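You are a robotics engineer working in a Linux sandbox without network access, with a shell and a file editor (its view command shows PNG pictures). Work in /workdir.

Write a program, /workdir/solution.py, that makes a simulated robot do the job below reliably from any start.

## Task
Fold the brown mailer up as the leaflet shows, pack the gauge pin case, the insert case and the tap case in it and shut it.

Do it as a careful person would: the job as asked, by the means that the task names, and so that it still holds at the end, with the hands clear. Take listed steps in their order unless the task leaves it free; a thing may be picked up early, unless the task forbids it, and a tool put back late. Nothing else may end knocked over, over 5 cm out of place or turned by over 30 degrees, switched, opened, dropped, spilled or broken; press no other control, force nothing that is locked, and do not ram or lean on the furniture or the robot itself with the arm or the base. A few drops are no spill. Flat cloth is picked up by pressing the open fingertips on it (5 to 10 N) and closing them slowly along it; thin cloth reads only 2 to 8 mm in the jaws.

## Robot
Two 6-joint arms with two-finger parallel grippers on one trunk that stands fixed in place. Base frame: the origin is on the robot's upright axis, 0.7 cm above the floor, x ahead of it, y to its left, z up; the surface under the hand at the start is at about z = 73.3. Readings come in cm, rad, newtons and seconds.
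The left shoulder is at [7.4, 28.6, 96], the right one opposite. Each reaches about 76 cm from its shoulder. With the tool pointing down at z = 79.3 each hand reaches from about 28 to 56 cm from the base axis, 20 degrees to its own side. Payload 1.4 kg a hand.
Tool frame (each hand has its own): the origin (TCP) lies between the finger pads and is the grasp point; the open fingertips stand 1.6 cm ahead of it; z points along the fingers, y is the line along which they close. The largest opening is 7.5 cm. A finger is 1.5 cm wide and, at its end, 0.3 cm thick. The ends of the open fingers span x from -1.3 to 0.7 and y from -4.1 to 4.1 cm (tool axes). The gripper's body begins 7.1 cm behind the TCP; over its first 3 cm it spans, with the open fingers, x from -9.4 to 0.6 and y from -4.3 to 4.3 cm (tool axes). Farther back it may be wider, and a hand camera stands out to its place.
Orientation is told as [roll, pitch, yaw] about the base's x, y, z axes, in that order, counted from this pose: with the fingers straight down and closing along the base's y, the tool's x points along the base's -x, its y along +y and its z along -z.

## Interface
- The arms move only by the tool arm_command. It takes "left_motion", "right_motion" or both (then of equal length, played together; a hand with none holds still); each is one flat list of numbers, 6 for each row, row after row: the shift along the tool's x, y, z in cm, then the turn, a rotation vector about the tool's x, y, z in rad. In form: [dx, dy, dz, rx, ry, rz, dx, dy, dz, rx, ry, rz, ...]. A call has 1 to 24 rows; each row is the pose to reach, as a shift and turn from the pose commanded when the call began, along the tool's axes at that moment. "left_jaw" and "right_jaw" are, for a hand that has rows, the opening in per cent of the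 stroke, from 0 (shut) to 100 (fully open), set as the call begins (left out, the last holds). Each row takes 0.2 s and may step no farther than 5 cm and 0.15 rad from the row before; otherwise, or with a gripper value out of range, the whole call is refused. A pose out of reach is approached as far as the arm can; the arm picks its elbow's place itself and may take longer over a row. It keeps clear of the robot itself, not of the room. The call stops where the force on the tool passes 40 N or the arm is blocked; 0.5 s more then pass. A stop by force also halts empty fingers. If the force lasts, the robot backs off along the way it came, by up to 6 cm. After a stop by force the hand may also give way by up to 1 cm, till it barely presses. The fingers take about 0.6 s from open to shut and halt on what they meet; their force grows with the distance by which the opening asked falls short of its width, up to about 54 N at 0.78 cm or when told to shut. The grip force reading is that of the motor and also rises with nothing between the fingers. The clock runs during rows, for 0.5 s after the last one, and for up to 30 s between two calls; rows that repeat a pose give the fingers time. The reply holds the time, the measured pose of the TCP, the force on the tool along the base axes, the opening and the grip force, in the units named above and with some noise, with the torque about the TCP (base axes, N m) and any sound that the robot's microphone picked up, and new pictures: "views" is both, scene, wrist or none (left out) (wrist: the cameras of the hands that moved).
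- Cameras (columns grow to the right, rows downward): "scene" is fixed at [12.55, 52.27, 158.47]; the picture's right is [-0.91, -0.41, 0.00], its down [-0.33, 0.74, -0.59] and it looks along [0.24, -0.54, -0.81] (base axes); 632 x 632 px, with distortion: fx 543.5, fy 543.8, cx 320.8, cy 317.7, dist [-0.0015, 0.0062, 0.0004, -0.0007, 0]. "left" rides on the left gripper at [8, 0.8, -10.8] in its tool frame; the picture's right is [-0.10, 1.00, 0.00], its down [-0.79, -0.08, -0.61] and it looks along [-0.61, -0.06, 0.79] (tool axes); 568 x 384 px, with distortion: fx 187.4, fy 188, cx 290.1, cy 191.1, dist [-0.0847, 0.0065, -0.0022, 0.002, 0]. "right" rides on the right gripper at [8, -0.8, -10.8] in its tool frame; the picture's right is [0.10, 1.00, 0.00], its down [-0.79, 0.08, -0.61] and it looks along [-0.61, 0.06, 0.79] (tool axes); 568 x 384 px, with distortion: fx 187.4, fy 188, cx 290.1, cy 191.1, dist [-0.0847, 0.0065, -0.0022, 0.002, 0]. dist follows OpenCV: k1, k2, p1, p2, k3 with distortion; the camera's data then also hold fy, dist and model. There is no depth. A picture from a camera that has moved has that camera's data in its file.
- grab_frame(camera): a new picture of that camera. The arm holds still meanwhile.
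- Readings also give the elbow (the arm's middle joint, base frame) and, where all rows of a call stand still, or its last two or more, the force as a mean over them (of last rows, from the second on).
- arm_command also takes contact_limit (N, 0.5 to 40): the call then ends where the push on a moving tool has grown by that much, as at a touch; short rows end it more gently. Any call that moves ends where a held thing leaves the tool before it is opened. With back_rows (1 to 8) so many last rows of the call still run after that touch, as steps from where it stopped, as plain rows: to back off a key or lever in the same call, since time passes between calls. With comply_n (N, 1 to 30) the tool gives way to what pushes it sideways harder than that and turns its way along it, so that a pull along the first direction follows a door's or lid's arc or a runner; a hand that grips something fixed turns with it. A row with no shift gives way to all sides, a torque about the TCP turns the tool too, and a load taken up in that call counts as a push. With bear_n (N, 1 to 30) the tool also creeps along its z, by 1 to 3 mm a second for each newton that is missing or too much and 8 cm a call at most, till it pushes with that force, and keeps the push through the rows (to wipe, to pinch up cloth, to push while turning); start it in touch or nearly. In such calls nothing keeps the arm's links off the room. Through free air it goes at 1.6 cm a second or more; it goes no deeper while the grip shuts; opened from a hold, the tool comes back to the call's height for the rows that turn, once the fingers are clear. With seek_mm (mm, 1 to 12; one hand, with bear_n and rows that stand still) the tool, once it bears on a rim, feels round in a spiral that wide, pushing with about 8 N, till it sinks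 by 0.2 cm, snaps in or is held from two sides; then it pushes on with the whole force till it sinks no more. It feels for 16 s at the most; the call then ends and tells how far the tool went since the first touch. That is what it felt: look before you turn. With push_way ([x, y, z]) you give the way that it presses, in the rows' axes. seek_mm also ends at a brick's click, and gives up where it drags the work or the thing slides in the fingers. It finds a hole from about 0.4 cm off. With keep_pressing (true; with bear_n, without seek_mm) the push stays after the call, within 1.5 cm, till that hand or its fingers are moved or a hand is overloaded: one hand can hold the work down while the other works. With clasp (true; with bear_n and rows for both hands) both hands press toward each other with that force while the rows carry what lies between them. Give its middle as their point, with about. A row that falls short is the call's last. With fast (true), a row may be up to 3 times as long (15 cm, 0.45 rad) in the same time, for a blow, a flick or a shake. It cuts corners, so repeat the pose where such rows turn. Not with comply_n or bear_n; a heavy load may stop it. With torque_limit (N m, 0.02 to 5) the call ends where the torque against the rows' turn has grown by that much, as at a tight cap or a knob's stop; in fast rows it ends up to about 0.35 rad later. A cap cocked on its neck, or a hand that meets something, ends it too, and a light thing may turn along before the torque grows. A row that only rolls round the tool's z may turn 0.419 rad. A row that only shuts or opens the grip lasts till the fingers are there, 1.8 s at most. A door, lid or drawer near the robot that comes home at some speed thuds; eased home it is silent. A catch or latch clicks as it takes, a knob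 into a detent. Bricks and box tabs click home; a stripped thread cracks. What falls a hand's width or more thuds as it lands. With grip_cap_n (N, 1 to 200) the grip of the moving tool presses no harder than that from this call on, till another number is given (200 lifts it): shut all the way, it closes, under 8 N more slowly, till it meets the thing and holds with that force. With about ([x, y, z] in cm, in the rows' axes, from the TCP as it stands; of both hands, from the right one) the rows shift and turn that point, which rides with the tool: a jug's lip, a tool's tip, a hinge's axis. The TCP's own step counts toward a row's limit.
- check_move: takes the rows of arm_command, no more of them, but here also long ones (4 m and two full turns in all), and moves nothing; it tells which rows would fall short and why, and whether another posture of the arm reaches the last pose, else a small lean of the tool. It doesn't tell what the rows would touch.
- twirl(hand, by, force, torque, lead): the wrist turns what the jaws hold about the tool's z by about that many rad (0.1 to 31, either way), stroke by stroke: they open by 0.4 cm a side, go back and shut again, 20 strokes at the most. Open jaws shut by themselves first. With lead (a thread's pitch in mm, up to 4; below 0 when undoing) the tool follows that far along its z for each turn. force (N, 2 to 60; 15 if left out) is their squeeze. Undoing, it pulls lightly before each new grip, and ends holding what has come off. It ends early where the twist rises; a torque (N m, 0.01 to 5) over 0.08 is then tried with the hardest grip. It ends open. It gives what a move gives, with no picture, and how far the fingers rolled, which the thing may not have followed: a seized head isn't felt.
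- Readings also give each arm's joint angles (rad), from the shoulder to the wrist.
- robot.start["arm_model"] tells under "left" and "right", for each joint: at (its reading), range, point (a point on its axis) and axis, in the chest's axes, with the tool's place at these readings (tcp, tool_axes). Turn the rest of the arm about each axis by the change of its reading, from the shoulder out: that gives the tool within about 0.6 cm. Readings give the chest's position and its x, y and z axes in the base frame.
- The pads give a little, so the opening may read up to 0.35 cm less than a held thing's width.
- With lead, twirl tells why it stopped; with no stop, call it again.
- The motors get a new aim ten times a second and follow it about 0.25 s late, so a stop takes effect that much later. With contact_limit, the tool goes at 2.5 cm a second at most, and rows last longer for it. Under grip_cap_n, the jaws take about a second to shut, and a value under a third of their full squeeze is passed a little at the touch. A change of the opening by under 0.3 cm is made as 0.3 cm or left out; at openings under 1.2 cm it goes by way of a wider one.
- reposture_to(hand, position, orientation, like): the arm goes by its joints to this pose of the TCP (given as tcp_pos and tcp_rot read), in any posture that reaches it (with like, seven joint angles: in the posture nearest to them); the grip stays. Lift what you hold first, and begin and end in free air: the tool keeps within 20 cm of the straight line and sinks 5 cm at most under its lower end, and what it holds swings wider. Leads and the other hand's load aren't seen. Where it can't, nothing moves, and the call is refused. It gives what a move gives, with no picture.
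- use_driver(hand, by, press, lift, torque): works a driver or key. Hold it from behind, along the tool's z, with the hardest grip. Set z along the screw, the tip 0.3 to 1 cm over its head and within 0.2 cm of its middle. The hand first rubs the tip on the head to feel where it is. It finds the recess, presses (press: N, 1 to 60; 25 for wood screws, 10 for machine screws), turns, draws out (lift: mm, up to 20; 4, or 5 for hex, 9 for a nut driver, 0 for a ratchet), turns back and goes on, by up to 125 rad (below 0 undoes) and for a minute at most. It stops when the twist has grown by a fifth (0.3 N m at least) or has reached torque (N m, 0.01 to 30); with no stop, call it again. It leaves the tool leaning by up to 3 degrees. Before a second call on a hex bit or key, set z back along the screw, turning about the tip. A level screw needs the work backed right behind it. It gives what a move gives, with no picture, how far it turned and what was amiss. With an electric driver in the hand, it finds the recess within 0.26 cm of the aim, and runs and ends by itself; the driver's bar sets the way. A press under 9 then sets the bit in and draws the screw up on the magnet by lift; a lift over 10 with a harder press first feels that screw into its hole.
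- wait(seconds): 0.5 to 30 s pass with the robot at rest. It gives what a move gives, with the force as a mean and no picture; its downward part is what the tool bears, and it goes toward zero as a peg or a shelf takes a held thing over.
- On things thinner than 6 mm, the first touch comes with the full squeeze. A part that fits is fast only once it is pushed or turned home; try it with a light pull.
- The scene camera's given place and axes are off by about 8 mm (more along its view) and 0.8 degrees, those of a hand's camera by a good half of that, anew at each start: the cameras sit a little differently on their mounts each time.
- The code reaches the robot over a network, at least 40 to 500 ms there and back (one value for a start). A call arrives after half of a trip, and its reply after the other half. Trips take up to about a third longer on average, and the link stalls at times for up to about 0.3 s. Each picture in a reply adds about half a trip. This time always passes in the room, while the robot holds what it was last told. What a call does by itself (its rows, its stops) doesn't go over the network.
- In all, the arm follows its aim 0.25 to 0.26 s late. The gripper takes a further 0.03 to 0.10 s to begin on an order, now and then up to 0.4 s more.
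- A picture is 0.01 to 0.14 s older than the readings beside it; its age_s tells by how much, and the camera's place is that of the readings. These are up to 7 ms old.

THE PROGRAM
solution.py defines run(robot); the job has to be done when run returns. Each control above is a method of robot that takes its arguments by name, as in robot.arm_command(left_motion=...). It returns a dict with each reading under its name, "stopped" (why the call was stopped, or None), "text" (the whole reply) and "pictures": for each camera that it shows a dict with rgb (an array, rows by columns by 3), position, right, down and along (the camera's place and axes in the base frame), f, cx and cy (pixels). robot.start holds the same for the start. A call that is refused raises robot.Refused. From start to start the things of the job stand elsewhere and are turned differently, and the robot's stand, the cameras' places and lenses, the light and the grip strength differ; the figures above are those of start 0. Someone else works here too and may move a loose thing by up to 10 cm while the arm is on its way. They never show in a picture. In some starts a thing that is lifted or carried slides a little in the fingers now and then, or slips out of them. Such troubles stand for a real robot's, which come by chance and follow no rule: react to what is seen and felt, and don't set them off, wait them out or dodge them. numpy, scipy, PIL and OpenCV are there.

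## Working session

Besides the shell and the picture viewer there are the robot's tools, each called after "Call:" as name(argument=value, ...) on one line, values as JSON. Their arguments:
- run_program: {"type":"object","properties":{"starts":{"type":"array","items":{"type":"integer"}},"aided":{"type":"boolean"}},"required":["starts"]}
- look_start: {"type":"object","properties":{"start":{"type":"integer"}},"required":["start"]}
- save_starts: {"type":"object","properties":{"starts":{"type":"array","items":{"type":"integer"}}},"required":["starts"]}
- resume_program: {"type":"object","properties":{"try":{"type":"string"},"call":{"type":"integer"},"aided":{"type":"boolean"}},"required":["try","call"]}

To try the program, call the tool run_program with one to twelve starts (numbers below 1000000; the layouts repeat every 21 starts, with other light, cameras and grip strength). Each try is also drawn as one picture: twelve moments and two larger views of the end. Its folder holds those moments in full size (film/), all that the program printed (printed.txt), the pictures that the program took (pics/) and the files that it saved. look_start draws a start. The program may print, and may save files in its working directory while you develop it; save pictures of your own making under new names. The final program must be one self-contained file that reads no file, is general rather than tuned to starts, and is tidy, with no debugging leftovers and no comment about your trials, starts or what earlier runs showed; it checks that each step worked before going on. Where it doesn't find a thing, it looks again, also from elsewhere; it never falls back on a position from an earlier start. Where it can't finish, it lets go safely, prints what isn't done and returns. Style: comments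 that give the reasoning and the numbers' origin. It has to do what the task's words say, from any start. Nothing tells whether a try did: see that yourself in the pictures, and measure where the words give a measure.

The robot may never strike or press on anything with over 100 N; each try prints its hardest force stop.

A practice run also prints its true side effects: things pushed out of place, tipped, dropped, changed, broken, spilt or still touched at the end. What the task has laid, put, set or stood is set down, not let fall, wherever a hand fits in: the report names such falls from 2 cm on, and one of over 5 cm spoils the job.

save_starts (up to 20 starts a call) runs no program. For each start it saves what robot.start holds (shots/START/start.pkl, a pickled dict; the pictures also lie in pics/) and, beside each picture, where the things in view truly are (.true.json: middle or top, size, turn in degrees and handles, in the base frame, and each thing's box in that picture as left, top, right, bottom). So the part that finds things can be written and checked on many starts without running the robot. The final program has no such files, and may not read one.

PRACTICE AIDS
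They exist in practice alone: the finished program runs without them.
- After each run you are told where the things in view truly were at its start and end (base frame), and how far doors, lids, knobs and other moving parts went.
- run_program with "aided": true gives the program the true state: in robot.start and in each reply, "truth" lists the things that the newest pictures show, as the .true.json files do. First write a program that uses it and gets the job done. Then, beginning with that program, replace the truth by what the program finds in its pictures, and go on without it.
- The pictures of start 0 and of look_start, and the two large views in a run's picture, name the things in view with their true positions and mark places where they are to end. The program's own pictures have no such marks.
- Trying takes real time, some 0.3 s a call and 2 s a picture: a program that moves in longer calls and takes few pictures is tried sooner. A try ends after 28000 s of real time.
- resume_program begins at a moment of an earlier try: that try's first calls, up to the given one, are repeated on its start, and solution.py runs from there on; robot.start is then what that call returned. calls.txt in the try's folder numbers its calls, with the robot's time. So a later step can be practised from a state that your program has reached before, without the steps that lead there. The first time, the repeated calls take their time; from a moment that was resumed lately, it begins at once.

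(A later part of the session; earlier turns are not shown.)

```bash
cd /workdir; cat src/a_base.py
```

```text
"""Folds a flat mailer, packs three cases in it and shuts it.

Lengths are in cm, forces in N, joint angles in rad and crease angles in degrees.
"""
import itertools
from collections import namedtuple

import cv2
import numpy as np
from scipy.spatial.transform import Rotation

UP = np.array([0.0, 0.0, 1.0])
SIDE = {"left": 1, "right": -1}
OTHER = {"left": "right", "right": "left"}


class Trouble(Exception):
    """A step cannot be done as things stand."""


# ------------------------------------------------------------------ geometry

def vec(*parts):
    return np.array(parts, float)


def unit(v):
    v = np.asarray(v, float)
    return v / (np.linalg.norm(v, axis=-1, keepdims=True) + 1e-12)


def norm(v):
    return np.linalg.norm(v, axis=-1)


def sind(a):
    return np.sin(np.radians(a))


def cosd(a):
    return np.cos(np.radians(a))


def wrap(a):
    return (a + np.pi) % (2 * np.pi) - np.pi


def turn(rotvec):
    return Rotation.from_rotvec(rotvec).as_matrix()


def turn_of(matrix):
    return Rotation.from_matrix(matrix).as_rotvec()


def axes(z, x):
    """Axes with the given z, and x as near to the given one as may be."""
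    z = unit(z)
    x = unit(np.asarray(x, float) - z * np.dot(x, z))
    return np.c_[x, np.cross(z, x), z]


# ------------------------------------------------------------------ the arms

# A hand's pose is that of the point midway between the fingertips, TIP ahead of the TCP.
# push and twist are the force and the torque that it is to put on the work there.
Pose = namedtuple("Pose", "p R push twist", defaults=(np.zeros(3), np.zeros(3)))
TIP = 1.6
STROKE = 7.5

# Link lengths and joint ranges, as robot.start["arm_model"] gives them.
SHOULDER = vec(6, 30, 96)
UPPER_ARM, FOREARM, WRIST_LINK, ELBOW_ZERO = 26.4, 25.225, 7.4, 1.811
WRIST = vec(-4.4, 0, -16.63 - TIP)
Q_LOW = vec(-2.58, -1.535, 0.035, -1.535, 0.035, -2.059)
Q_HIGH = vec(3.01, 2.059, 3.054, 1.535, 3.106, 2.059)

Chain = namedtuple("Chain", "p R points axes")


def chain(side, q):
    """The tip's pose, and a point on and the direction of each joint axis; q is (..., 6)."""
    s = SIDE[side]
    q1, q2, q3, q4, q5, q6 = np.moveaxis(np.asarray(q, float), -1, 0)[..., None]
    out = np.cos(q1) * vec(1, 0, 0) - s * np.sin(q1) * vec(0, 1, 0)
    across = np.cos(q1) * vec(0, 1, 0) + s * np.sin(q1) * vec(1, 0, 0)

    def rising(a):
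        return np.cos(a) * out + np.sin(a) * UP

    root = SHOULDER * [1, s, 1] + 0 * out
    shoulder = root + 2 * out
    elbow = shoulder + UPPER_ARM * rising(np.pi / 2 - q2)
    knuckle = elbow + FOREARM * rising(ELBOW_ZERO - q2 - q3)
    pitch = np.pi / 2 - q2 - q3 - q4
    wrist = knuckle + WRIST_LINK * rising(pitch)
    pivot = rising(pitch + np.pi / 2)
    z = np.sin(q5) * rising(pitch) - s * np.cos(q5) * across
    level = np.sin(q5) * across + s * np.cos(q5) * rising(pitch)
    x = -np.cos(q6) * pivot - s * np.sin(q6) * level
    y = np.cos(q6) * level - s * np.sin(q6) * pivot
    R = np.stack([x, y, z], -1)
    return Chain(wrist - R @ WRIST, R, np.stack([root, shoulder, elbow, knuckle, wrist, wrist], -2),
                 np.stack([-s * UP + 0 * out, across, across, across, s * pivot, -s * z], -2))


def joints_for(side, p, R):
    """Joint angles for a tip pose, and how far (rad) they stay inside the arm's limits."""
    s = SIDE[side]
    wrist = p + R @ WRIST - SHOULDER * [1, s, 1]
    out = unit(wrist * [1, 1, 0])
    across = vec(-out[1], out[0], 0)
    pitch = np.arctan2(R[:, 2] @ out, -R[2, 2]) - np.pi / 2
    pivot = -np.sin(pitch) * out + np.cos(pitch) * UP
    far = wrist @ out - 2 - WRIST_LINK * np.cos(pitch)
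    high = wrist[2] - WRIST_LINK * np.sin(pitch)
    span = np.hypot(far, high)
    bend = np.arccos(np.clip((span ** 2 - UPPER_ARM ** 2 - FOREARM ** 2) / (2 * UPPER_ARM * FOREARM), -1, 1))
    rise = np.arctan2(high, far) + np.arctan2(FOREARM * np.sin(bend), UPPER_ARM + FOREARM * np.cos(bend))
    q2 = np.pi / 2 - rise
    q3 = ELBOW_ZERO - np.pi / 2 + bend
    q = vec(-s * np.arctan2(out[1], out[0]), q2, q3, np.pi / 2 - pitch - q2 - q3,
            np.arccos(np.clip(-s * R[:, 2] @ across, -1, 1)), np.arctan2(-s * R[:, 1] @ pivot, -R[:, 0] @ pivot))
    return q, min((q - Q_LOW).min(), (Q_HIGH - q).min(), (UPPER_ARM + FOREARM - span) / 10)


def jacobian(side, q):
    """The tip's shift (cm) and turn for one rad of each joint, 6 x 6."""
    c = chain(side, q)
    return np.r_[np.cross(c.axes, c.p - c.points).T, c.axes.T]


def beads(a, b, count, radius):
    """A row of spheres (x, y, z, r) from a to b."""
    centres = np.linspace(a, b, count, axis=-2)
    return np.concatenate([centres, np.full(centres.shape[:-1] + (1,), radius)], -1)


# Spheres that fill the hand, in the tip's axes, sized from the robot's description and its
# pictures. A finger is a flat triangle: straight on the camera's side, with a heel opposite.
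FINGER = np.vstack([beads((0.4, 0.15, -0.15), (-0.4, 0.15, -0.15), 2, 0.15),
                    beads((0.35, 0.25, -1.3), (-1.5, 0.25, -1.3), 3, 0.25),
                    beads((0.25, 0.35, -2.6), (-2.7, 0.35, -2.6), 3, 0.35),
                    beads((0, 0.65, -4.3), (-4.4, 0.65, -4.3), 4, 0.65),
                    beads((-0.5, 1.1, -7), (-8.3, 1.1, -7), 5, 1.2)])
PALM = np.vstack([beads((-0.5, y, -9.6), (-8.3, y, -9.6), 4, 1.5) for y in (-3.2, 0, 3.2)]
                 + [beads((-4.4, 0, -12.5), (-4.4, 0, -19), 3, 3.3), [(-8.3, 0, -12, 1.6)],
                    beads((0, 0, -13.9), (6, 0, -13.5), 4, 1.0), [(8.7, 0, -13.3, 2.2)]])
FINGER_BEADS = 2 * len(FINGER)
HAND_BEADS = FINGER_BEADS + len(PALM)


def arm_beads(side, q, opening):
    """Spheres that fill the fingers, the rest of the hand and the arm, in that order."""
    c = chain(side, q)
    finger = FINGER + [0, opening / 2, 0, 0]
    local = np.vstack([finger, finger * [1, -1, 1, 1], PALM])
    centres = local[:, :3] @ np.swapaxes(c.R, -1, -2) + c.p[..., None, :]
    hand = np.concatenate([centres, 0 * centres[..., :1] + local[:, 3:]], -1)
    _, shoulder, elbow, knuckle, wrist, _ = np.moveaxis(c.points, -2, 0)
    motor = SIDE[side] * c.axes[..., 4, :]
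    along = unit(knuckle - elbow)
    crank = elbow + 5.8 * np.cross(along, c.axes[..., 1, :]) + 1.4 * along
    return np.concatenate([hand, beads(wrist + 3.5 * motor, wrist + 7 * motor, 2, 3.5),
                           beads(knuckle, knuckle, 1, 4.4), beads(knuckle, crank, 7, 3.5),
                           beads(crank, elbow, 2, 5.2), beads(elbow, (elbow + shoulder) / 2, 4, 3.5)], -2)


# ------------------------------------------------------------------ the mailer

HALF_CARD = 0.15
HALF_DEPTH = 5.4   # from the floor's middle to the front and back creases
HALF_WIDTH = 9.8   # to the side creases
HEIGHT = 5.8

Panel = namedtuple("Panel", "parent outward crease outline")


def blank_panels():
    """The flat blank, measured in its pictures.

    The origin is the floor's middle, y points to the lid, and left is -x. A panel hangs on its
    parent by a crease that lies `crease` from the origin, square to `outward`.
    """
    def mirror(outline):
        return [(-x, y) for x, y in reversed(outline)]

    def flip(outline):
        return [(x, -y) for x, y in reversed(outline)]

    def whole(half):
        return half + mirror(half)

    ear = [(9.5, 5.68), (14.2, 5.68), (14.5, 6.0), (14.5, 9.5), (12.0, 10.85), (9.5, 11.08)]
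    inner = [(21.98, 1.7), (22.25, 1.8), (22.25, 3.8), (21.98, 3.9), (21.98, 4.82), (16.3, 5.15)]
    wing = [(8.7, 11.5), (10.4, 12.1), (11.7, 13.2), (12.9, 14.8), (13.6, 16.3), (13.6, 19.3), (8.7, 21.1)]
    rows = {
        "floor": (None, (0, 1), 0, whole([(9.8, -5.4), (9.8, 5.4)])),
        "front wall": ("floor", (0, -1), 5.4,
                       whole([(0.55, -10.25), (0.95, -10.65), (1.1, -11.2), (9.5, -11.2), (9.5, -5.4)])),
        "back wall": ("floor", (0, 1), 5.4, whole([(9.5, 5.4), (9.5, 11.2)])),
        "lid": ("back wall", (0, 1), 11.2, whole([(8.7, 11.2), (8.7, 21.7)])),
        "tuck flap": ("lid", (0, 1), 21.7,
                      whole([(8.35, 21.7), (8.15, 25.0), (7.8, 25.95), (7.2, 26.55), (6.3, 26.9)])),
    }
    for side, s, place in (("right", 1, list), ("left", -1, mirror)):
        rows[side + " front ear"] = ("front wall", (s, 0), 9.5, place(flip(ear)))
        rows[side + " back ear"] = ("back wall", (s, 0), 9.5, place(ear))
        rows[side + " outer wall"] = ("floor", (s, 0), 9.8,
                                      place([(9.8, -5.55), (15.6, -5.55), (15.6, 5.55), (9.8, 5.55)]))
        rows[side + " wall top"] = (side + " outer wall", (s, 0), 15.6,
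                                    place([(15.6, -5.2), (16.3, -5.2), (16.3, 5.2), (15.6, 5.2)]))
        rows[side + " inner wall"] = (side + " wall top", (s, 0), 16.3, place(flip(inner) + inner))
        rows[side + " lid wing"] = ("lid", (s, 0), 8.7, place(wing))
    return {name: Panel(parent, vec(*outward, 0), crease, np.c_[outline, np.zeros(len(outline))])
            for name, (parent, outward, crease, outline) in rows.items()}


PANELS = blank_panels()
NAMES = list(PANELS)
CREASES = NAMES[1:]
PANEL_LOW = np.array([panel.outline.min(0) for panel in PANELS.values()])
PANEL_HIGH = np.array([panel.outline.max(0) for panel in PANELS.values()])


class Mailer:
    """The floor's place p and axes R, and the angle of each crease."""

    def __init__(self, p, R, angles=None):
        self.p, self.R = p, R
        self.angles = {**dict.fromkeys(CREASES, 0.0), **(angles or {})}
        self.yaw = np.arctan2(R[1, 0], R[0, 0])
        self.frames = {"floor": (p, R)}
        for name in CREASES:
            parent, outward, crease, _ = PANELS[name]
            origin, M = self.frames[parent]
            bend = cv2.Rodrigues(np.radians(self.angles[name]) * vec(outward[1], -outward[0], 0))[0]
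            self.frames[name] = (origin + M @ (outward - bend @ outward) * crease, M @ bend)
        self.origins = np.array([self.frames[name][0] for name in NAMES])
        self.axes = np.array([self.frames[name][1] for name in NAMES])

    def bent(self, angles):
        return Mailer(self.p, self.R, {**self.angles, **angles})

    def point(self, local, panel="floor"):
        origin, M = self.frames[panel]
        return origin + np.asarray(local, float) @ M.T

    def pose(self, tip, z, x, push=(0, 0, 0), twist=(0, 0, 0), panel="floor"):
        """A hand's pose, given in the axes of one panel."""
        M = self.frames[panel][1]
        return Pose(self.point(tip, panel), M @ axes(z, x), M @ vec(*push), M @ vec(*twist))

    def distance(self, points):
        """From each point to each panel's bounding rectangle."""
        local = np.einsum("...nj,njk->...nk", points[..., None, :] - self.origins, self.axes)
        return norm(local - np.clip(local, PANEL_LOW, PANEL_HIGH)) - HALF_CARD
```

```bash
cd /workdir; cat src/c_motion.py
```

```text
# ------------------------------------------------------------------ moving

# The joints are springs with friction. Each stops short of its aim by LAG (rad) and gives way
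# by 1 rad for STIFFNESS (N cm), so aims are set ahead by the lag and by the load to be borne.
LAG = vec(5.5, 20, 14, 14, 13.5, 13) / 1000
STIFFNESS = vec(8000, 8000, 8000, 1200, 1000, 1000)
FINGERS_DOWN = np.diag([-1.0, 1.0, -1.0])
CHEST_LOW, CHEST_HIGH = vec(-10, -42, 84), vec(16, 42, 89.5)
ARM_GAP = 2.0   # the robot refuses to bring its arms much nearer to each other than this


def between(a, b, share):
    return Pose(a.p + (b.p - a.p) * share, a.R @ turn(turn_of(a.R.T @ b.R) * share),
                a.push + (b.push - a.push) * share, a.twist + (b.twist - a.twist) * share)


def apart(a, b):
    return norm(a.p - b.p), norm(turn_of(a.R.T @ b.R))


def shifted(pose, by):
    return Pose(pose.p + by, pose.R)


class Arm:
    """What one arm reads, where it is wanted, and what it has been told for that."""

    def __init__(self, side, reply):
        self.side = side
        self.read(reply)
        self.told = self.goal = self.reading
        self.loaded = self.q.copy()
        self.heading = np.zeros(6)
        self.lead = np.array([-LAG, LAG])

    def read(self, reply):
        R = Rotation.from_euler("xyz", reply[self.side + "_tcp_rot"]).as_matrix() @ FINGERS_DOWN
        self.reading = Pose(reply[self.side + "_tcp_pos"] + TIP * R[:, 2], R)
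        self.q = np.delete(reply[self.side + "_joint angles"], 2)   # the third entry is no real joint
        self.opening = reply[self.side + "_gripper_width"]
        self.force = np.array(reply[self.side + "_wrist_force"])

    def ahead(self):
        return self.lead.mean(0) + self.heading * (self.lead[1] - self.lead[0]) / 2

    def aim_for(self, goal, offset):
        """The pose to command next so that the hand truly comes to the goal."""
        q, room = joints_for(self.side, goal.p, goal.R)
        if room < -0.03:
            raise Trouble(f"the {self.side} hand cannot reach {goal.p.round()}")
        loaded = q - offset + jacobian(self.side, q).T @ np.r_[goal.push, goal.twist] / STIFFNESS
        self.heading = np.clip(self.heading + (loaded - self.loaded) / 0.003, -1, 1)
        self.loaded, self.goal = loaded, goal
        return Pose(*chain(self.side, np.clip(loaded + self.ahead(), Q_LOW + 0.01, Q_HIGH - 0.01))[:2])

    def learn(self):
        """After a move through free air: corrects the lead by what is still missing."""
        miss = self.loaded - self.q
        if abs(miss).max() > 0.04:
            # Too much for friction: after a stop the robot counts from a pose of its own choice.
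            self.told = Pose(*chain(self.side, self.q + self.ahead())[:2])
        else:
            self.lead += 0.8 * miss * [self.heading < -0.9, self.heading > 0.9]
            middle, half = self.lead.mean(0), np.clip((self.lead[1] - self.lead[0]) / 2, 0.5 * LAG, 1.8 * LAG)
            self.lead = np.array([middle - half, middle + half])
        self.heading = np.where(abs(miss) > 0.002, np.sign(miss), self.heading)


class Cell:
    """The robot together with what is known of its surroundings."""

    def __init__(self, robot):
        self.robot = robot
        self.arms = {side: Arm(side, robot.start) for side in SIDE}
        self.tracker = Tracker(robot.start, {side: arm.reading for side, arm in self.arms.items()})
        self.bench = self.tracker.bench
        self.obstacles = {}
        self.take(robot.start)

    @property
    def mailer(self):
        return self.tracker.mailer

    def take(self, reply):
        self.reply = reply
        for side, arm in self.arms.items():
            arm.read(reply)

    def joints(self, side):
        return self.arms[side].q + self.tracker.offset(side)

    def pose(self, side):
        """Where the hand truly is, as far as is known."""
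        return Pose(*chain(side, self.joints(side))[:2])

    def beads(self, side):
        return arm_beads(side, self.joints(side), self.arms[side].opening)

    def views(self, *cameras):
        for side, arm in self.arms.items():
            self.tracker.moved_to(side, arm.q)
        spheres = np.vstack([self.beads(side) for side in SIDE])
        return [self.tracker.view(name, self.robot.grab_frame(camera=name)["pictures"][name], spheres)
                for name in cameras or ("left", "right", "scene")]

    def move(self, paths, speed=5.0, jaws=None, **options):
        """Takes hands along straight lines through their lists of poses, in step, at so many
        cm/s (a radian counts as 14 cm). jaws gives openings in cm. False if the robot stopped."""
        jaws = jaws or {}
        legs = max(len(path) for path in paths.values())
        aims = {side: [self.arms[side].told] for side in paths}
        for leg in range(legs):
            ends = {side: (self.arms[side].goal, path[min(leg, len(path) - 1)]) for side, path in paths.items()}
            length = max(max(apart(a, b)[0] + 0.3 * norm(a.push - b.push), 14 * apart(a, b)[1])
                         for a, b in ends.values())
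            count = int(length / (0.2 * speed)) + 1
            for share in np.arange(1, count + 1) / count:
                steps = {side: (aims[side][-1], self.arms[side].aim_for(between(a, b, share), self.tracker.offset(side)))
                         for side, (a, b) in ends.items()}
                # A row may step 5 cm and 0.15 rad at most.
                parts = int(max(max(apart(a, b)[0] / 4.5, apart(a, b)[1] / 0.135) for a, b in steps.values())) + 1
                for side, (a, b) in steps.items():
                    aims[side] += [between(a, b, k / parts) for k in range(1, parts + 1)]
        aims = {side: rows[1:] for side, rows in aims.items()}
        while any(aims.values()):
            # Rotation vectors get ambiguous near half a turn, so a call turns by 2 rad at most.
            count = min([24] + [k for side, rows in aims.items() for k, row in enumerate(rows[:24])
                                if apart(self.arms[side].told, row)[1] > 2])
            if not self.send({side: rows[:count] for side, rows in aims.items()}, jaws, options):
                return False
            aims, jaws = {side: rows[count:] for side, rows in aims.items()}, {}
        return True

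    def send(self, aims, jaws, options):
        call = {side + "_jaw": float(np.clip(100 * opening / STROKE, 0, 100)) for side, opening in jaws.items()}
        for side, rows in aims.items():
            p, R = self.arms[side].told[:2]
            call[side + "_motion"] = [float(v) for row in rows for v in np.r_[
                (row.p - TIP * row.R[:, 2] - p + TIP * R[:, 2]) @ R, turn_of(R.T @ row.R)]]
        self.take(self.robot.arm_command(**call, **options))
        cut_short = bool(self.reply["stopped"]) or "out of reach" in self.reply["text"]
        for side, rows in aims.items():
            arm = self.arms[side]
            arm.told = rows[-1]
            if self.reply["stopped"] or f"{side} hand out of reach" in self.reply["text"]:
                arm.told, arm.goal, arm.loaded = arm.reading, self.pose(side), arm.q
        return not cut_short

    def grip(self, side, opening, **options):
        """Sets the jaws and gives them a second."""
        self.move({side: [self.arms[side].goal] * 4}, jaws={side: opening}, **options)
        return self.arms[side].opening

    def settle(self, *sides, within=0.12):
        """Works off what friction has left of a move through free air."""
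        for attempt in range(4):
            off = [side for side in sides if apart(self.pose(side), self.arms[side].goal)[0] > within]
            for side in off:
                arm = self.arms[side]
                arm.learn()
                wanted = joints_for(side, *arm.goal[:2])[0] - self.tracker.offset(side)
                arm.heading = np.where(abs(wanted - arm.q) > 0.002, np.sign(wanted - arm.q), arm.heading)
                arm.loaded = wanted
            if not off:
                return
            self.move({side: [self.arms[side].goal] * 2 for side in off})

    def clearance(self, side, q, opening, mailer=None, first=0):
        """The least gap between an arm at the postures q, from its bead `first` on, and all else."""
        spheres = arm_beads(side, q, opening)[..., first:, :]
        centre, radius = spheres[..., :3], spheres[..., 3]
        others = np.vstack([self.beads(OTHER[side]) + [0, 0, 0, ARM_GAP - 1], *self.obstacles.values()])
        square = (centre ** 2).sum(-1)[..., None] - 2 * centre @ others[:, :3].T + (others[:, :3] ** 2).sum(-1)
        gaps = [centre[..., 2] - self.bench.z, norm(centre - np.clip(centre, CHEST_LOW, CHEST_HIGH)),
                (np.sqrt(abs(square)) - others[:, 3]).min(-1), (mailer or self.mailer).distance(centre).min(-1)]
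        return (np.min(gaps, 0) - radius).min(-1)

    def route(self, side, start, end, opening):
        """Postures from start to end that keep 1.5 cm from everything, except next to the two ends."""
        tight = self.clearance(side, np.array([start, end]), opening)

        def line(a, b, step=0.035):
            return np.linspace(a, b, int(norm((a - b) * [1, 1, 1, 0.6, 0.5, 0.3]) / step) + 2)

        def free(a, b):
            for q in (line(a, b, 0.15), line(a, b)):
                need = np.minimum(tight[0] + 4 * norm(q - start), tight[1] + 4 * norm(q - end)) - 0.4
                if (self.clearance(side, q, opening) < np.minimum(need, 1.5)).any():
                    return False
            return True

        # Two trees of free straight lines grow from the ends till one line joins them.
        rng = np.random.default_rng(0)
        trees, way = ([[start]], [[end]]), [start, end] if free(start, end) else None
        for attempt in range(600):
            if way:
                break
            own, other = trees[attempt % 2], trees[1 - attempt % 2]
            branch = own[rng.integers(len(own))]
            toward = (PARKED, (start + end) / 2)[rng.integers(2)]
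            q = branch[-1] + (toward - branch[-1]) * rng.random() + rng.normal(0, rng.uniform(0.05, 0.45), 6)
            q = np.clip(q, Q_LOW + 0.08, Q_HIGH - 0.08)
            if free(branch[-1], q):
                own.append(branch + [q])
                partner = min(other, key=lambda known: norm(known[-1] - q))
                if free(q, partner[-1]):
                    way = (own[-1] + partner[::-1])[::1 - 2 * (attempt % 2)]
        if not way:
            raise Trouble(f"no free way for the {side} hand")
        k = 1
        while k < len(way) - 1:
            if free(way[k - 1], way[k + 1]):
                del way[k]
            else:
                k += 1
        return np.concatenate([line(a, b, 0.06)[1:] for a, b in zip(way, way[1:])])

    def travel(self, side, goal, opening=None):
        """Takes a hand through free air to a pose, around whatever is in the way."""
        arm = self.arms[side]
        end, room = joints_for(side, goal.p, goal.R)
        if room < 0:
            raise Trouble(f"the {side} hand cannot reach {goal.p.round()}")
        start = np.clip(self.joints(side), Q_LOW, Q_HIGH)
        way = chain(side, self.route(side, start, end, max(arm.opening, opening or 0)))
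        self.tracker.moved_to(side, end - self.tracker.offset(side))
        if not self.move({side: [Pose(p, R) for p, R in zip(way.p, way.R)] + [goal]}, 22,
                         {} if opening is None else {side: opening}):
            raise Trouble(f"the {side} hand was stopped on its way")
        self.settle(side, within=0.8)


# A posture high up on the arm's own side, from which its camera overlooks the middle of the bench.
PARKED = joints_for("left", vec(37, 17, 97), axes((0.3, -0.45, -1), (-0.6, 1, 0)))[0]
```

```bash
cd /workdir; cat src/b_vision.py
```

```text
# ------------------------------------------------------------------ pictures

GRID = 4   # every fourth pixel is enough to compare areas


def sample(image, uv):
    """The image at the pixels uv (..., 2); zero beyond its border."""
    flat = np.clip(uv, -9, 3000).astype(np.float32).reshape(-1, 2)
    count = len(flat)
    rows = np.resize(flat, (count // 1024 + 1, 1024, 2))
    values = cv2.remap(image, rows, None, cv2.INTER_LINEAR)
    return values.reshape((-1,) + image.shape[2:])[:count].reshape(uv.shape[:-1] + image.shape[2:])


class View:
    """One picture, its camera, and how much each pixel looks like card."""

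    def __init__(self, name, picture, grey=None):
        self.name, self.rgb = name, picture["rgb"]
        self.p = np.array(picture["position"], float)
        self.R = axes(picture["along"], picture["right"])
        self.f = vec(picture["f"], picture.get("fy", picture["f"]))
        self.centre = vec(picture["cx"], picture["cy"])
        self.dist = np.array(picture.get("dist", np.zeros(5)), float)
        logs = np.log(cv2.GaussianBlur(self.rgb.astype(np.float32), (0, 0), 0.8) + 8)
        self.light = logs.mean(-1)
        tint = logs[..., :2] - logs[..., 1:]
        self.grey = self.commonest_tint(tint) if grey is None else grey
        self.red, self.yellow = np.moveaxis(tint - self.grey, -1, 0)
        # Against the grey bench, card has 0.2 to 0.7 more log(red / blue), whatever the light.
        self.card = np.clip((self.red + self.yellow) / 0.33, 0, 1) * (self.red > -0.15)
        rows, columns = self.light.shape
        self.pixels = np.stack(np.meshgrid(np.arange(0, columns, GRID), np.arange(0, rows, GRID)), -1)

    def commonest_tint(self, tint):
        """The camera's colour cast: the bench is the commonest bright, nearly grey thing."""
        pale = tint[(self.light > 4.7) & (norm(tint) < 0.16)]
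        if len(pale) < 500:
            return np.zeros(2, np.float32)
        grey = np.median(pale, 0)
        for _ in range(3):
            grey = np.median(pale[norm(pale - grey) <= np.median(norm(pale - grey))], 0)
        return grey

    def project(self, points):
        local = (points - self.p) @ self.R
        x, y = np.moveaxis(local[..., :2] / np.maximum(local[..., 2:], 0.05), -1, 0)
        k1, k2, p1, p2, _ = self.dist
        r2 = np.minimum(x * x + y * y, 9)
        gain = 1 + k1 * r2 + k2 * r2 * r2 + np.clip(2 * p1 * y + 2 * p2 * x, -0.1, 0.1)
        return np.stack([x * gain + p2 * r2, y * gain + p1 * r2], -1) * self.f + self.centre

    def rays(self, uv):
        flat = ((uv - self.centre) / self.f).reshape(-1, 1, 2)
        xy = cv2.undistortPointsIter(flat, np.eye(3), self.dist, None, None, (cv2.TERM_CRITERIA_COUNT, 12, 0))
        return unit(np.c_[xy[:, 0], np.ones(len(xy))] @ self.R.T).reshape(uv.shape[:-1] + (3,))

    def on_level(self, rays, z):
        """Where rays meet the level z; very far off if they don't."""
        return self.p + rays * ((z - self.p[2]) / np.minimum(rays[..., 2:], -1e-3))

    def mask_out(self, spheres, bench):
        """Marks what the robot hides, and weighs each pixel: +1 card, -1 no card, 0 unknown."""
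        self.grid = self.rays(self.pixels)
        offset = spheres[:, :3] - self.p
        far, radius = norm(offset), spheres[:, 3] + 0.4 + 0.012 * norm(offset)
        seen = (far > radius + 0.5) & (offset @ self.R[:, 2] > 1)
        limit = np.sqrt(1 - (radius[seen] / far[seen]) ** 2)
        self.clear = np.float32(~(self.grid @ unit(offset[seen]).T > limit).any(-1))
        vote = np.clip(4 * self.card[::GRID, ::GRID] - 2, -1, 1)
        # Beyond the bench much is brown: the floor, pallets, the leaflet's drawings.
        vote[(vote > 0) & ~bench.holds(self.on_level(self.grid, bench.z))] *= 0.1
        self.vote = vote * self.clear * (self.light[::GRID, ::GRID] > 3.3)


def panel_masks():
    masks = np.zeros((len(NAMES), 600, 600), np.uint8)
    for mask, panel in zip(masks, PANELS.values()):
        cv2.fillPoly(mask, [np.int32(np.round(panel.outline[:, :2] * 10 + 300))], 1)
    return masks.astype(bool)


def outline_samples():
    """Points every 6 mm along the cut edges and creases: place, outward normal, panel, is-crease."""
    rows = []
    for index, (name, panel) in enumerate(PANELS.items()):
        children = [k for k, child in enumerate(PANELS.values()) if child.parent == name]
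        for a, b in zip(panel.outline, np.roll(panel.outline, -1, 0)):
            along = unit(b - a)
            outward = np.cross(along, UP)
            for at in np.arange(0.3, norm(b - a) - 0.15, 0.6):
                point = a + along * at
                x, y, _ = np.int32((point + 0.3 * outward) * 10 + 300)
                if not PANEL_MASKS[children, y, x].any():
                    rows.append((*point, *outward, index, abs(point @ panel.outward - panel.crease) < 0.01))
    rows = np.array(rows)
    return rows[:, :3], rows[:, 3:6], rows[:, 6].astype(int), rows[:, 7] > 0


def carried_by(crease):
    """Which panels swing with a crease."""
    def hangs_on(name):
        return name == crease or (name is not None and hangs_on(PANELS[name].parent))
    return np.array([hangs_on(name) for name in NAMES])


PANEL_MASKS = panel_masks()
EDGE_POINT, EDGE_OUT, EDGE_PANEL, EDGE_IS_CREASE = outline_samples()
CARRIED = {name: carried_by(name) for name in CREASES}
EVERY_PANEL = np.ones(len(NAMES), bool)


def card_depth(mailer, origin, rays, panels=EVERY_PANEL):
    """How far each ray goes before it meets one of the panels."""
    depth = np.full(len(rays), np.inf)
    for k in np.flatnonzero(panels):
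        start, way = (origin - mailer.origins[k]) @ mailer.axes[k], rays @ mailer.axes[k]
        far = -start[2] / (way[:, 2] + 1e-12)
        x, y = np.clip((start[:2] + way[:, :2] * far[:, None]) * 10 + 300.5, 0, 599).astype(int).T
        depth = np.where(PANEL_MASKS[k, y, x] & (far > 0) & (far < depth), far, depth)
    return depth


Edges = namedtuple("Edges", "point uv normal across panel silhouette")


def visible_edges(mailer, view, panels=EVERY_PANEL):
    """The mailer's edges as a camera should see them."""
    angle = np.array([0] + [mailer.angles[name] for name in CREASES])[EDGE_PANEL]
    keep = panels[EDGE_PANEL] & (~EDGE_IS_CREASE | (abs(angle) > 30))
    panel = EDGE_PANEL[keep]
    M = mailer.axes[panel]
    point = mailer.origins[panel] + np.einsum("nij,nj->ni", M, EDGE_POINT[keep])
    outward = np.einsum("nij,nj->ni", M, EDGE_OUT[keep])
    face, along, sight = M[:, :, 2], np.cross(M[:, :, 2], outward), unit(point - view.p)
    across = unit(np.cross(along, sight))
    across *= np.sign((across * outward).sum(-1, keepdims=True))
    # A cut edge shows by its outer corner, a crease where the card's near face ends.
    corner = np.where(EDGE_IS_CREASE[keep], -(face * sight).sum(-1), (face * across).sum(-1))
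    far = norm(point - view.p)
    depth = card_depth(mailer, view.p, np.r_[sight, unit(point + 0.55 * across - view.p)])
    point = point + HALF_CARD * np.sign(corner)[:, None] * face
    uv = view.project(point)
    tangent = view.project(point + 0.05 * along) - uv
    normal = unit(tangent[:, ::-1] * [1, -1])
    normal *= np.sign(((view.project(point + 0.05 * across) - uv) * normal).sum(-1, keepdims=True))
    seen = (depth[:len(far)] > far - 0.25) & (sample(view.clear, uv / GRID) > 0.99) & (sight @ view.R[:, 2] > 0.4)
    return Edges(*(part[seen] for part in (point, uv, normal, across, panel, np.isinf(depth[len(far):]))))


def edge_strength(view, edges, reach):
    """How much like the expected edge the picture looks, pixel by pixel across each edge."""
    steps = np.arange(-reach - 1, reach + 2)
    line = edges.uv[:, None] + steps[:, None] * edges.normal[:, None]
    aside = 2.0 * edges.normal[:, None, ::-1] * [1, -1]
    uv = np.stack([line - aside, line, line + aside])
    card, light = sample(view.card, uv).mean(0), sample(view.light, uv).mean(0)
    clear = sample(view.clear, uv / GRID).min(0) > 0.99
    colour = (card[:, :-2] - card[:, 2:]) / 0.3 * edges.silhouette[:, None]
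    shade = abs(light[:, :-2] - light[:, 2:]) / 0.2
    # Where the colour changes it alone counts: flutes and shadows make false steps in the shade.
    strength = np.where(colour.max(1, keepdims=True, initial=0) > 0.7, colour, shade)
    return strength * (clear[:, :-2] & clear[:, 2:])


def fingertip_pixel(view, pose, opening, sign):
    """Where one fingertip's corner shows: the best match of a dark wedge near its nominal place."""
    wedge = vec((0.55, 0.03, 0), (0.55, 0.2, 0), (0.6, 0.65, -2.4), (-2.8, 0, -2.4), (-0.7, 0, -0.15))
    uv = view.project(pose.p + ((wedge + [0, opening / 2, 0]) * [1, sign, 1]) @ pose.R.T)
    zoom, half, reach = 4, 8, 18
    template = np.ones((2 * half * zoom + 1,) * 2, np.float32)
    cv2.fillConvexPoly(template, cv2.convexHull(np.int32(np.round((uv - uv[0] + half) * zoom))), 0)
    ticks = np.arange(-(half + reach) * zoom, (half + reach) * zoom + 1) / zoom
    patch = sample(np.exp(view.light), uv[0] + np.stack(np.meshgrid(ticks, ticks), -1))
    match = cv2.matchTemplate(patch, cv2.GaussianBlur(template, (0, 0), zoom), cv2.TM_CCOEFF_NORMED)
    _, score, _, at = cv2.minMaxLoc(match)
    return uv[0] + np.array(at) / zoom - reach, score


# ------------------------------------------------------------------ keeping track

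class Bench:
    """The work top: its height, its near edge (x = edge + slope * y), and its free depth."""

    def __init__(self):
        self.z, self.edge, self.slope, self.depth = 74.0, 15.0, 0.0, 65.0

    def inward(self, points):
        return points[..., 0] - self.edge - self.slope * points[..., 1]

    def holds(self, points):
        return (self.inward(points) > 1) & (self.inward(points) < self.depth) & (abs(points[..., 1]) < 65)


def spans(**sizes):
    ends = np.cumsum(list(sizes.values()))
    return {name: np.arange(end - size, end) for (name, size), end in zip(sizes.items(), ends)}


class Tracker:
    """A Kalman filter over all that the pictures can tell.

    It holds each arm's joint offsets (a steady part, and one that drifts with the posture), how
    each camera sits, the bench's height, and the mailer's pose and crease angles.
    """

    AT = spans(left_offset=6, left_drift=6, left_mount=6, right_offset=6, right_drift=6, right_mount=6,
               scene=6, bench=1, place=3, lift=3, creases=len(CREASES))
    DRIFT = np.radians(vec(0.12, 0.15, 0.15, 0.25, 0.25, 0.3))

    def __init__(self, start, poses):
        self.bench = Bench()
        self.grey, self.given, self.posture = {}, {}, {}
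        for name, picture in start["pictures"].items():
            view = View(name, picture)
            p, R = poses[name][:2] if name in SIDE else (np.zeros(3), np.eye(3))
            self.given[name] = ((view.p - p) @ R, R.T @ view.R)
        # The spreads are those that the robot's description names.
        arm = np.r_[np.radians([0.7, 0.7, 0.7, 1.8, 1.8, 1.8]), self.DRIFT, [0.5] * 3, [0.007] * 3]
        spread = np.r_[arm, arm, [1.0] * 3, [0.014] * 3, 1.0, np.full(6 + len(CREASES), 0.002)]
        self.x = np.zeros(len(spread))
        self.x[self.AT["bench"]] = self.bench.z
        self.P = np.diag(spread ** 2)
        self.refresh()

    def part(self, name):
        return self.x[self.AT[name]]

    def offset(self, side):
        """True joint angles minus their readings."""
        return self.part(side + "_offset") + self.part(side + "_drift")

    def refresh(self):
        (x, y, yaw), (lift, roll, pitch) = self.part("place"), self.part("lift")
        self.bench.z = self.part("bench")[0]
        self.mailer = Mailer(vec(x, y, self.bench.z + HALF_CARD + lift), turn([roll, pitch, 0]) @ turn(yaw * UP),
                             dict(zip(CREASES, np.degrees(self.part("creases")))))

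    def reset(self, index, value, spread):
        self.x[index] = value
        self.P[index, :] = self.P[:, index] = 0
        self.P[index, index] = np.square(spread)
        self.refresh()

    def crease_index(self, name):
        return self.AT["creases"][CREASES.index(name)]

    def assume(self, angles, spread=3.0):
        for name, angle in angles.items():
            self.reset(self.crease_index(name), np.radians(angle), np.radians(spread))

    def moved_to(self, side, q):
        """The drift is forgotten over about a radian of joint travel."""
        keep = np.exp(-norm(q - self.posture.get(side, q)))
        at = self.AT[side + "_drift"]
        self.posture[side] = q
        self.x[at] *= keep
        self.P[at, :] *= keep
        self.P[:, at] *= keep
        self.P[at, at] += (1 - keep ** 2) * self.DRIFT ** 2

    def aim(self, view):
        """Puts a view's camera where it is believed to be. Returns the state's entries that move
        it, and for each the twist (turn, shift of the origin) that it gives the camera."""
        p, R = self.given[view.name]
        if view.name in SIDE:
            arm = chain(view.name, view.q + self.offset(view.name))
            error, pivot, M = self.part(view.name + "_mount"), arm.p, arm.R
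            view.p = pivot + M @ turn(error[3:]) @ (p + error[:3])
        else:
            error, M = self.part("scene"), np.eye(3)
            view.p = pivot = p + error[:3]
        view.R = M @ turn(error[3:]) @ R
        twists = np.r_[np.c_[np.zeros((3, 3)), M.T], np.c_[M.T, np.cross(pivot, M.T)]]
        if view.name not in SIDE:
            return self.AT["scene"], twists
        joints = np.c_[arm.axes, np.cross(arm.points, arm.axes)]
        return np.concatenate([self.AT[view.name + k] for k in ("_offset", "_drift", "_mount")]), \
            np.r_[joints, joints, twists]

    def view(self, name, picture, spheres):
        view = View(name, picture, self.grey.get(name))
        view.q = self.posture.get(name)
        self.aim(view)
        view.mask_out(spheres, self.bench)
        return view

    def find_fingertips(self, view, opening):
        """The open fingertips, a known way apart, show where the camera sits on its hand."""
        self.aim(view)
        arm = chain(view.name, view.q + self.offset(view.name))
        found, scores = zip(*(fingertip_pixel(view, arm, opening, sign) for sign in (1, -1)))
        if min(scores) < 0.8:
            return None
        corners = arm.p + vec((0.55, opening / 2 + 0.07, 0), (0.55, -opening / 2 - 0.07, 0)) @ arm.R.T
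        off_ray = [np.eye(3) - np.outer(ray, ray) for ray in view.rays(np.array(found))]
        camera = np.linalg.solve(sum(off_ray), sum(M @ corner for M, corner in zip(off_ray, corners)))
        return self.part(view.name + "_mount")[:3] + (camera - view.p) @ arm.R

    def search_place(self, views, shift, swing, panels=EVERY_PANEL):
        """Slides and turns the mailer by up to so much, till card is inside its outline and
        none outside. Returns the agreement, 1 at best."""
        mailer, rng = self.mailer, np.random.default_rng(0)
        probes = []
        for view in views:
            clear, view.clear = view.clear, np.ones_like(view.clear)
            edges = visible_edges(mailer, view, panels)
            view.clear = clear
            point, across = edges.point[edges.silhouette][::2], edges.across[edges.silhouette][::2]
            probes.append((view, point - mailer.p, across))
        span = vec(shift, shift, swing)
        tries = np.r_[np.zeros((1, 3)), rng.uniform(-1, 1, (int(min(300 + 600 * shift * swing, 6000)), 3)) * span]
        for gap in (2.0, 1.2, 0.7, 0.4):
            spin = turn(tries[:, 2:] * UP)
            score, weight = 0.0, 40.0
            for view, point, across in probes:
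                inside, outside = (sample(view.vote, view.project(
                    (point + way * gap * across) @ spin.transpose(0, 2, 1) + mailer.p + (tries * [1, 1, 0])[:, None]
                ) / GRID) for way in (-1, 1))
                score += (inside - outside).sum(-1)
                weight += (abs(inside) + abs(outside)).sum(-1)
            order = np.argsort(-score + 4 * np.square(tries / span).sum(-1))
            best, agreement = tries[order[:12]], (score / weight)[order[0]]
            tries = np.r_[best, np.repeat(best, 25, 0) + rng.normal(0, gap / 2, (300, 3)) * [1, 1, 0.07]]
        self.x[self.AT["place"]] += best[0]
        self.refresh()
        return agreement

    def scan_crease(self, views, creases, low, high):
        """Sets creases (all to one angle) so that what they carry agrees best with the pictures."""
        moving = CARRIED[creases[0]]
        angles = np.arange(low, high + 1, 3.0)
        scores = np.zeros(len(angles))
        shapes = [self.mailer.bent(dict.fromkeys(creases, angle)) for angle in angles]
        corners = np.concatenate([shape.point(PANELS[name].outline, name)
                                  for shape in shapes[::4] + shapes[-1:] for name in np.array(NAMES)[moving]])
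        for view in views:
            rays, vote = view.rays(view.pixels).reshape(-1, 3), view.vote.ravel()
            middle = unit(unit(corners - view.p).mean(0))
            near = (vote != 0) & (rays @ middle > (unit(corners - view.p) @ middle).min() - 0.005)
            rays, vote = rays[near], vote[near]
            free = np.isinf(card_depth(self.mailer, view.p, rays, ~moving))
            cell = (GRID * norm(corners - view.p).mean() / view.f[0]) ** 2
            for k, shape in enumerate(shapes):
                scores[k] += cell * vote[free][np.isfinite(card_depth(shape, view.p, rays[free], moving))].sum()
                strength = edge_strength(view, visible_edges(shape, view, moving), 2).max(1, initial=0)
                scores[k] += 0.6 * (np.minimum(strength, 1) - 0.5).sum()
        self.scores = angles, scores
        self.assume(dict.fromkeys(creases, angles[np.argmax(scores)]), 4.0)

    def fit(self, views, reaches=(0.8, 0.5, 0.3, 0.25)):
        """Pulls the whole state to the edges found within so many cm of the expected ones.
        Returns the share of the outline that was found."""
        prior, known = self.x.copy(), np.linalg.inv(self.P)
        for reach in reaches:
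            H, g = known.copy(), known @ (prior - self.x)
            matched, expected = 0, 1
            for view in views:
                index, twists = self.aim(view)
                edges = visible_edges(self.mailer, view)
                if len(edges.uv) < 5:
                    continue
                miss, found = self.edge_misses(view, edges, reach)
                # Each edge point's motion across its line of sight, for each entry of the state.
                lever = np.c_[np.cross(edges.point, edges.across), edges.across]
                J = np.zeros((len(miss), len(self.x)))
                J[:, index] = -lever @ twists.T
                self.fill_mailer_columns(J, edges)
                # Neighbouring points err alike, so each counts as a ninth of a measurement.
                error = np.hypot(0.05, 0.5 * norm(edges.point - view.p) / view.f[0]) * np.where(edges.silhouette, 1, 2)
                weight = found / (1 + (miss / np.maximum(reach / 3, error)) ** 2) / (3 * error) ** 2
                H += J.T @ (J * weight[:, None])
                g += J.T @ (weight * miss)
                matched += (found & edges.silhouette & (abs(miss) < 0.2)).sum()
                expected += edges.silhouette.sum()
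            self.x += np.linalg.solve(H, g)
            self.refresh()
        self.P = np.linalg.inv(H)
        for view in views:
            self.aim(view)
        return matched / expected

    @staticmethod
    def edge_misses(view, edges, reach):
        """How far (cm) across each expected edge the best real one lies, and whether there is one."""
        scale = ((view.project(edges.point + 0.05 * edges.across) - edges.uv) * edges.normal).sum(-1) / 0.05
        limit = np.clip(reach * scale, 2.5, 30)
        steps = np.arange(-int(limit.max()) - 1, int(limit.max()) + 2)
        strength = edge_strength(view, edges, steps[-1])
        at = np.argmax(strength * np.maximum(1 - 0.5 * (steps / limit[:, None]) ** 2, 0) * (abs(steps) <= limit[:, None]), 1)
        rows, at = np.arange(len(at)), np.clip(at, 1, len(steps) - 2)
        before, peak, after = (strength[rows, at + k] for k in (-1, 0, 1))
        fraction = np.clip((after - before) / np.maximum(4 * peak - 2 * before - 2 * after, 1e-3), -1, 1)
        return (steps[at] + fraction) / scale, peak > 0.5

    def fill_mailer_columns(self, J, edges):
        mailer = self.mailer
        moment = np.cross(edges.point - mailer.p, edges.across)
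        J[:, self.AT["bench"]] = edges.across[:, 2:]
        J[:, self.AT["place"]] = np.c_[edges.across[:, :2], moment[:, 2]]
        J[:, self.AT["lift"]] = np.c_[edges.across[:, 2], moment[:, :2]]
        for name in CREASES:
            panel = PANELS[name]
            axis = mailer.frames[name][1] @ vec(panel.outward[1], -panel.outward[0], 0)
            on = CARRIED[name][edges.panel]
            arm = edges.point[on] - mailer.point(panel.outward * panel.crease, name)
            J[on, self.crease_index(name)] = np.cross(arm, edges.across[on]) @ axis
```

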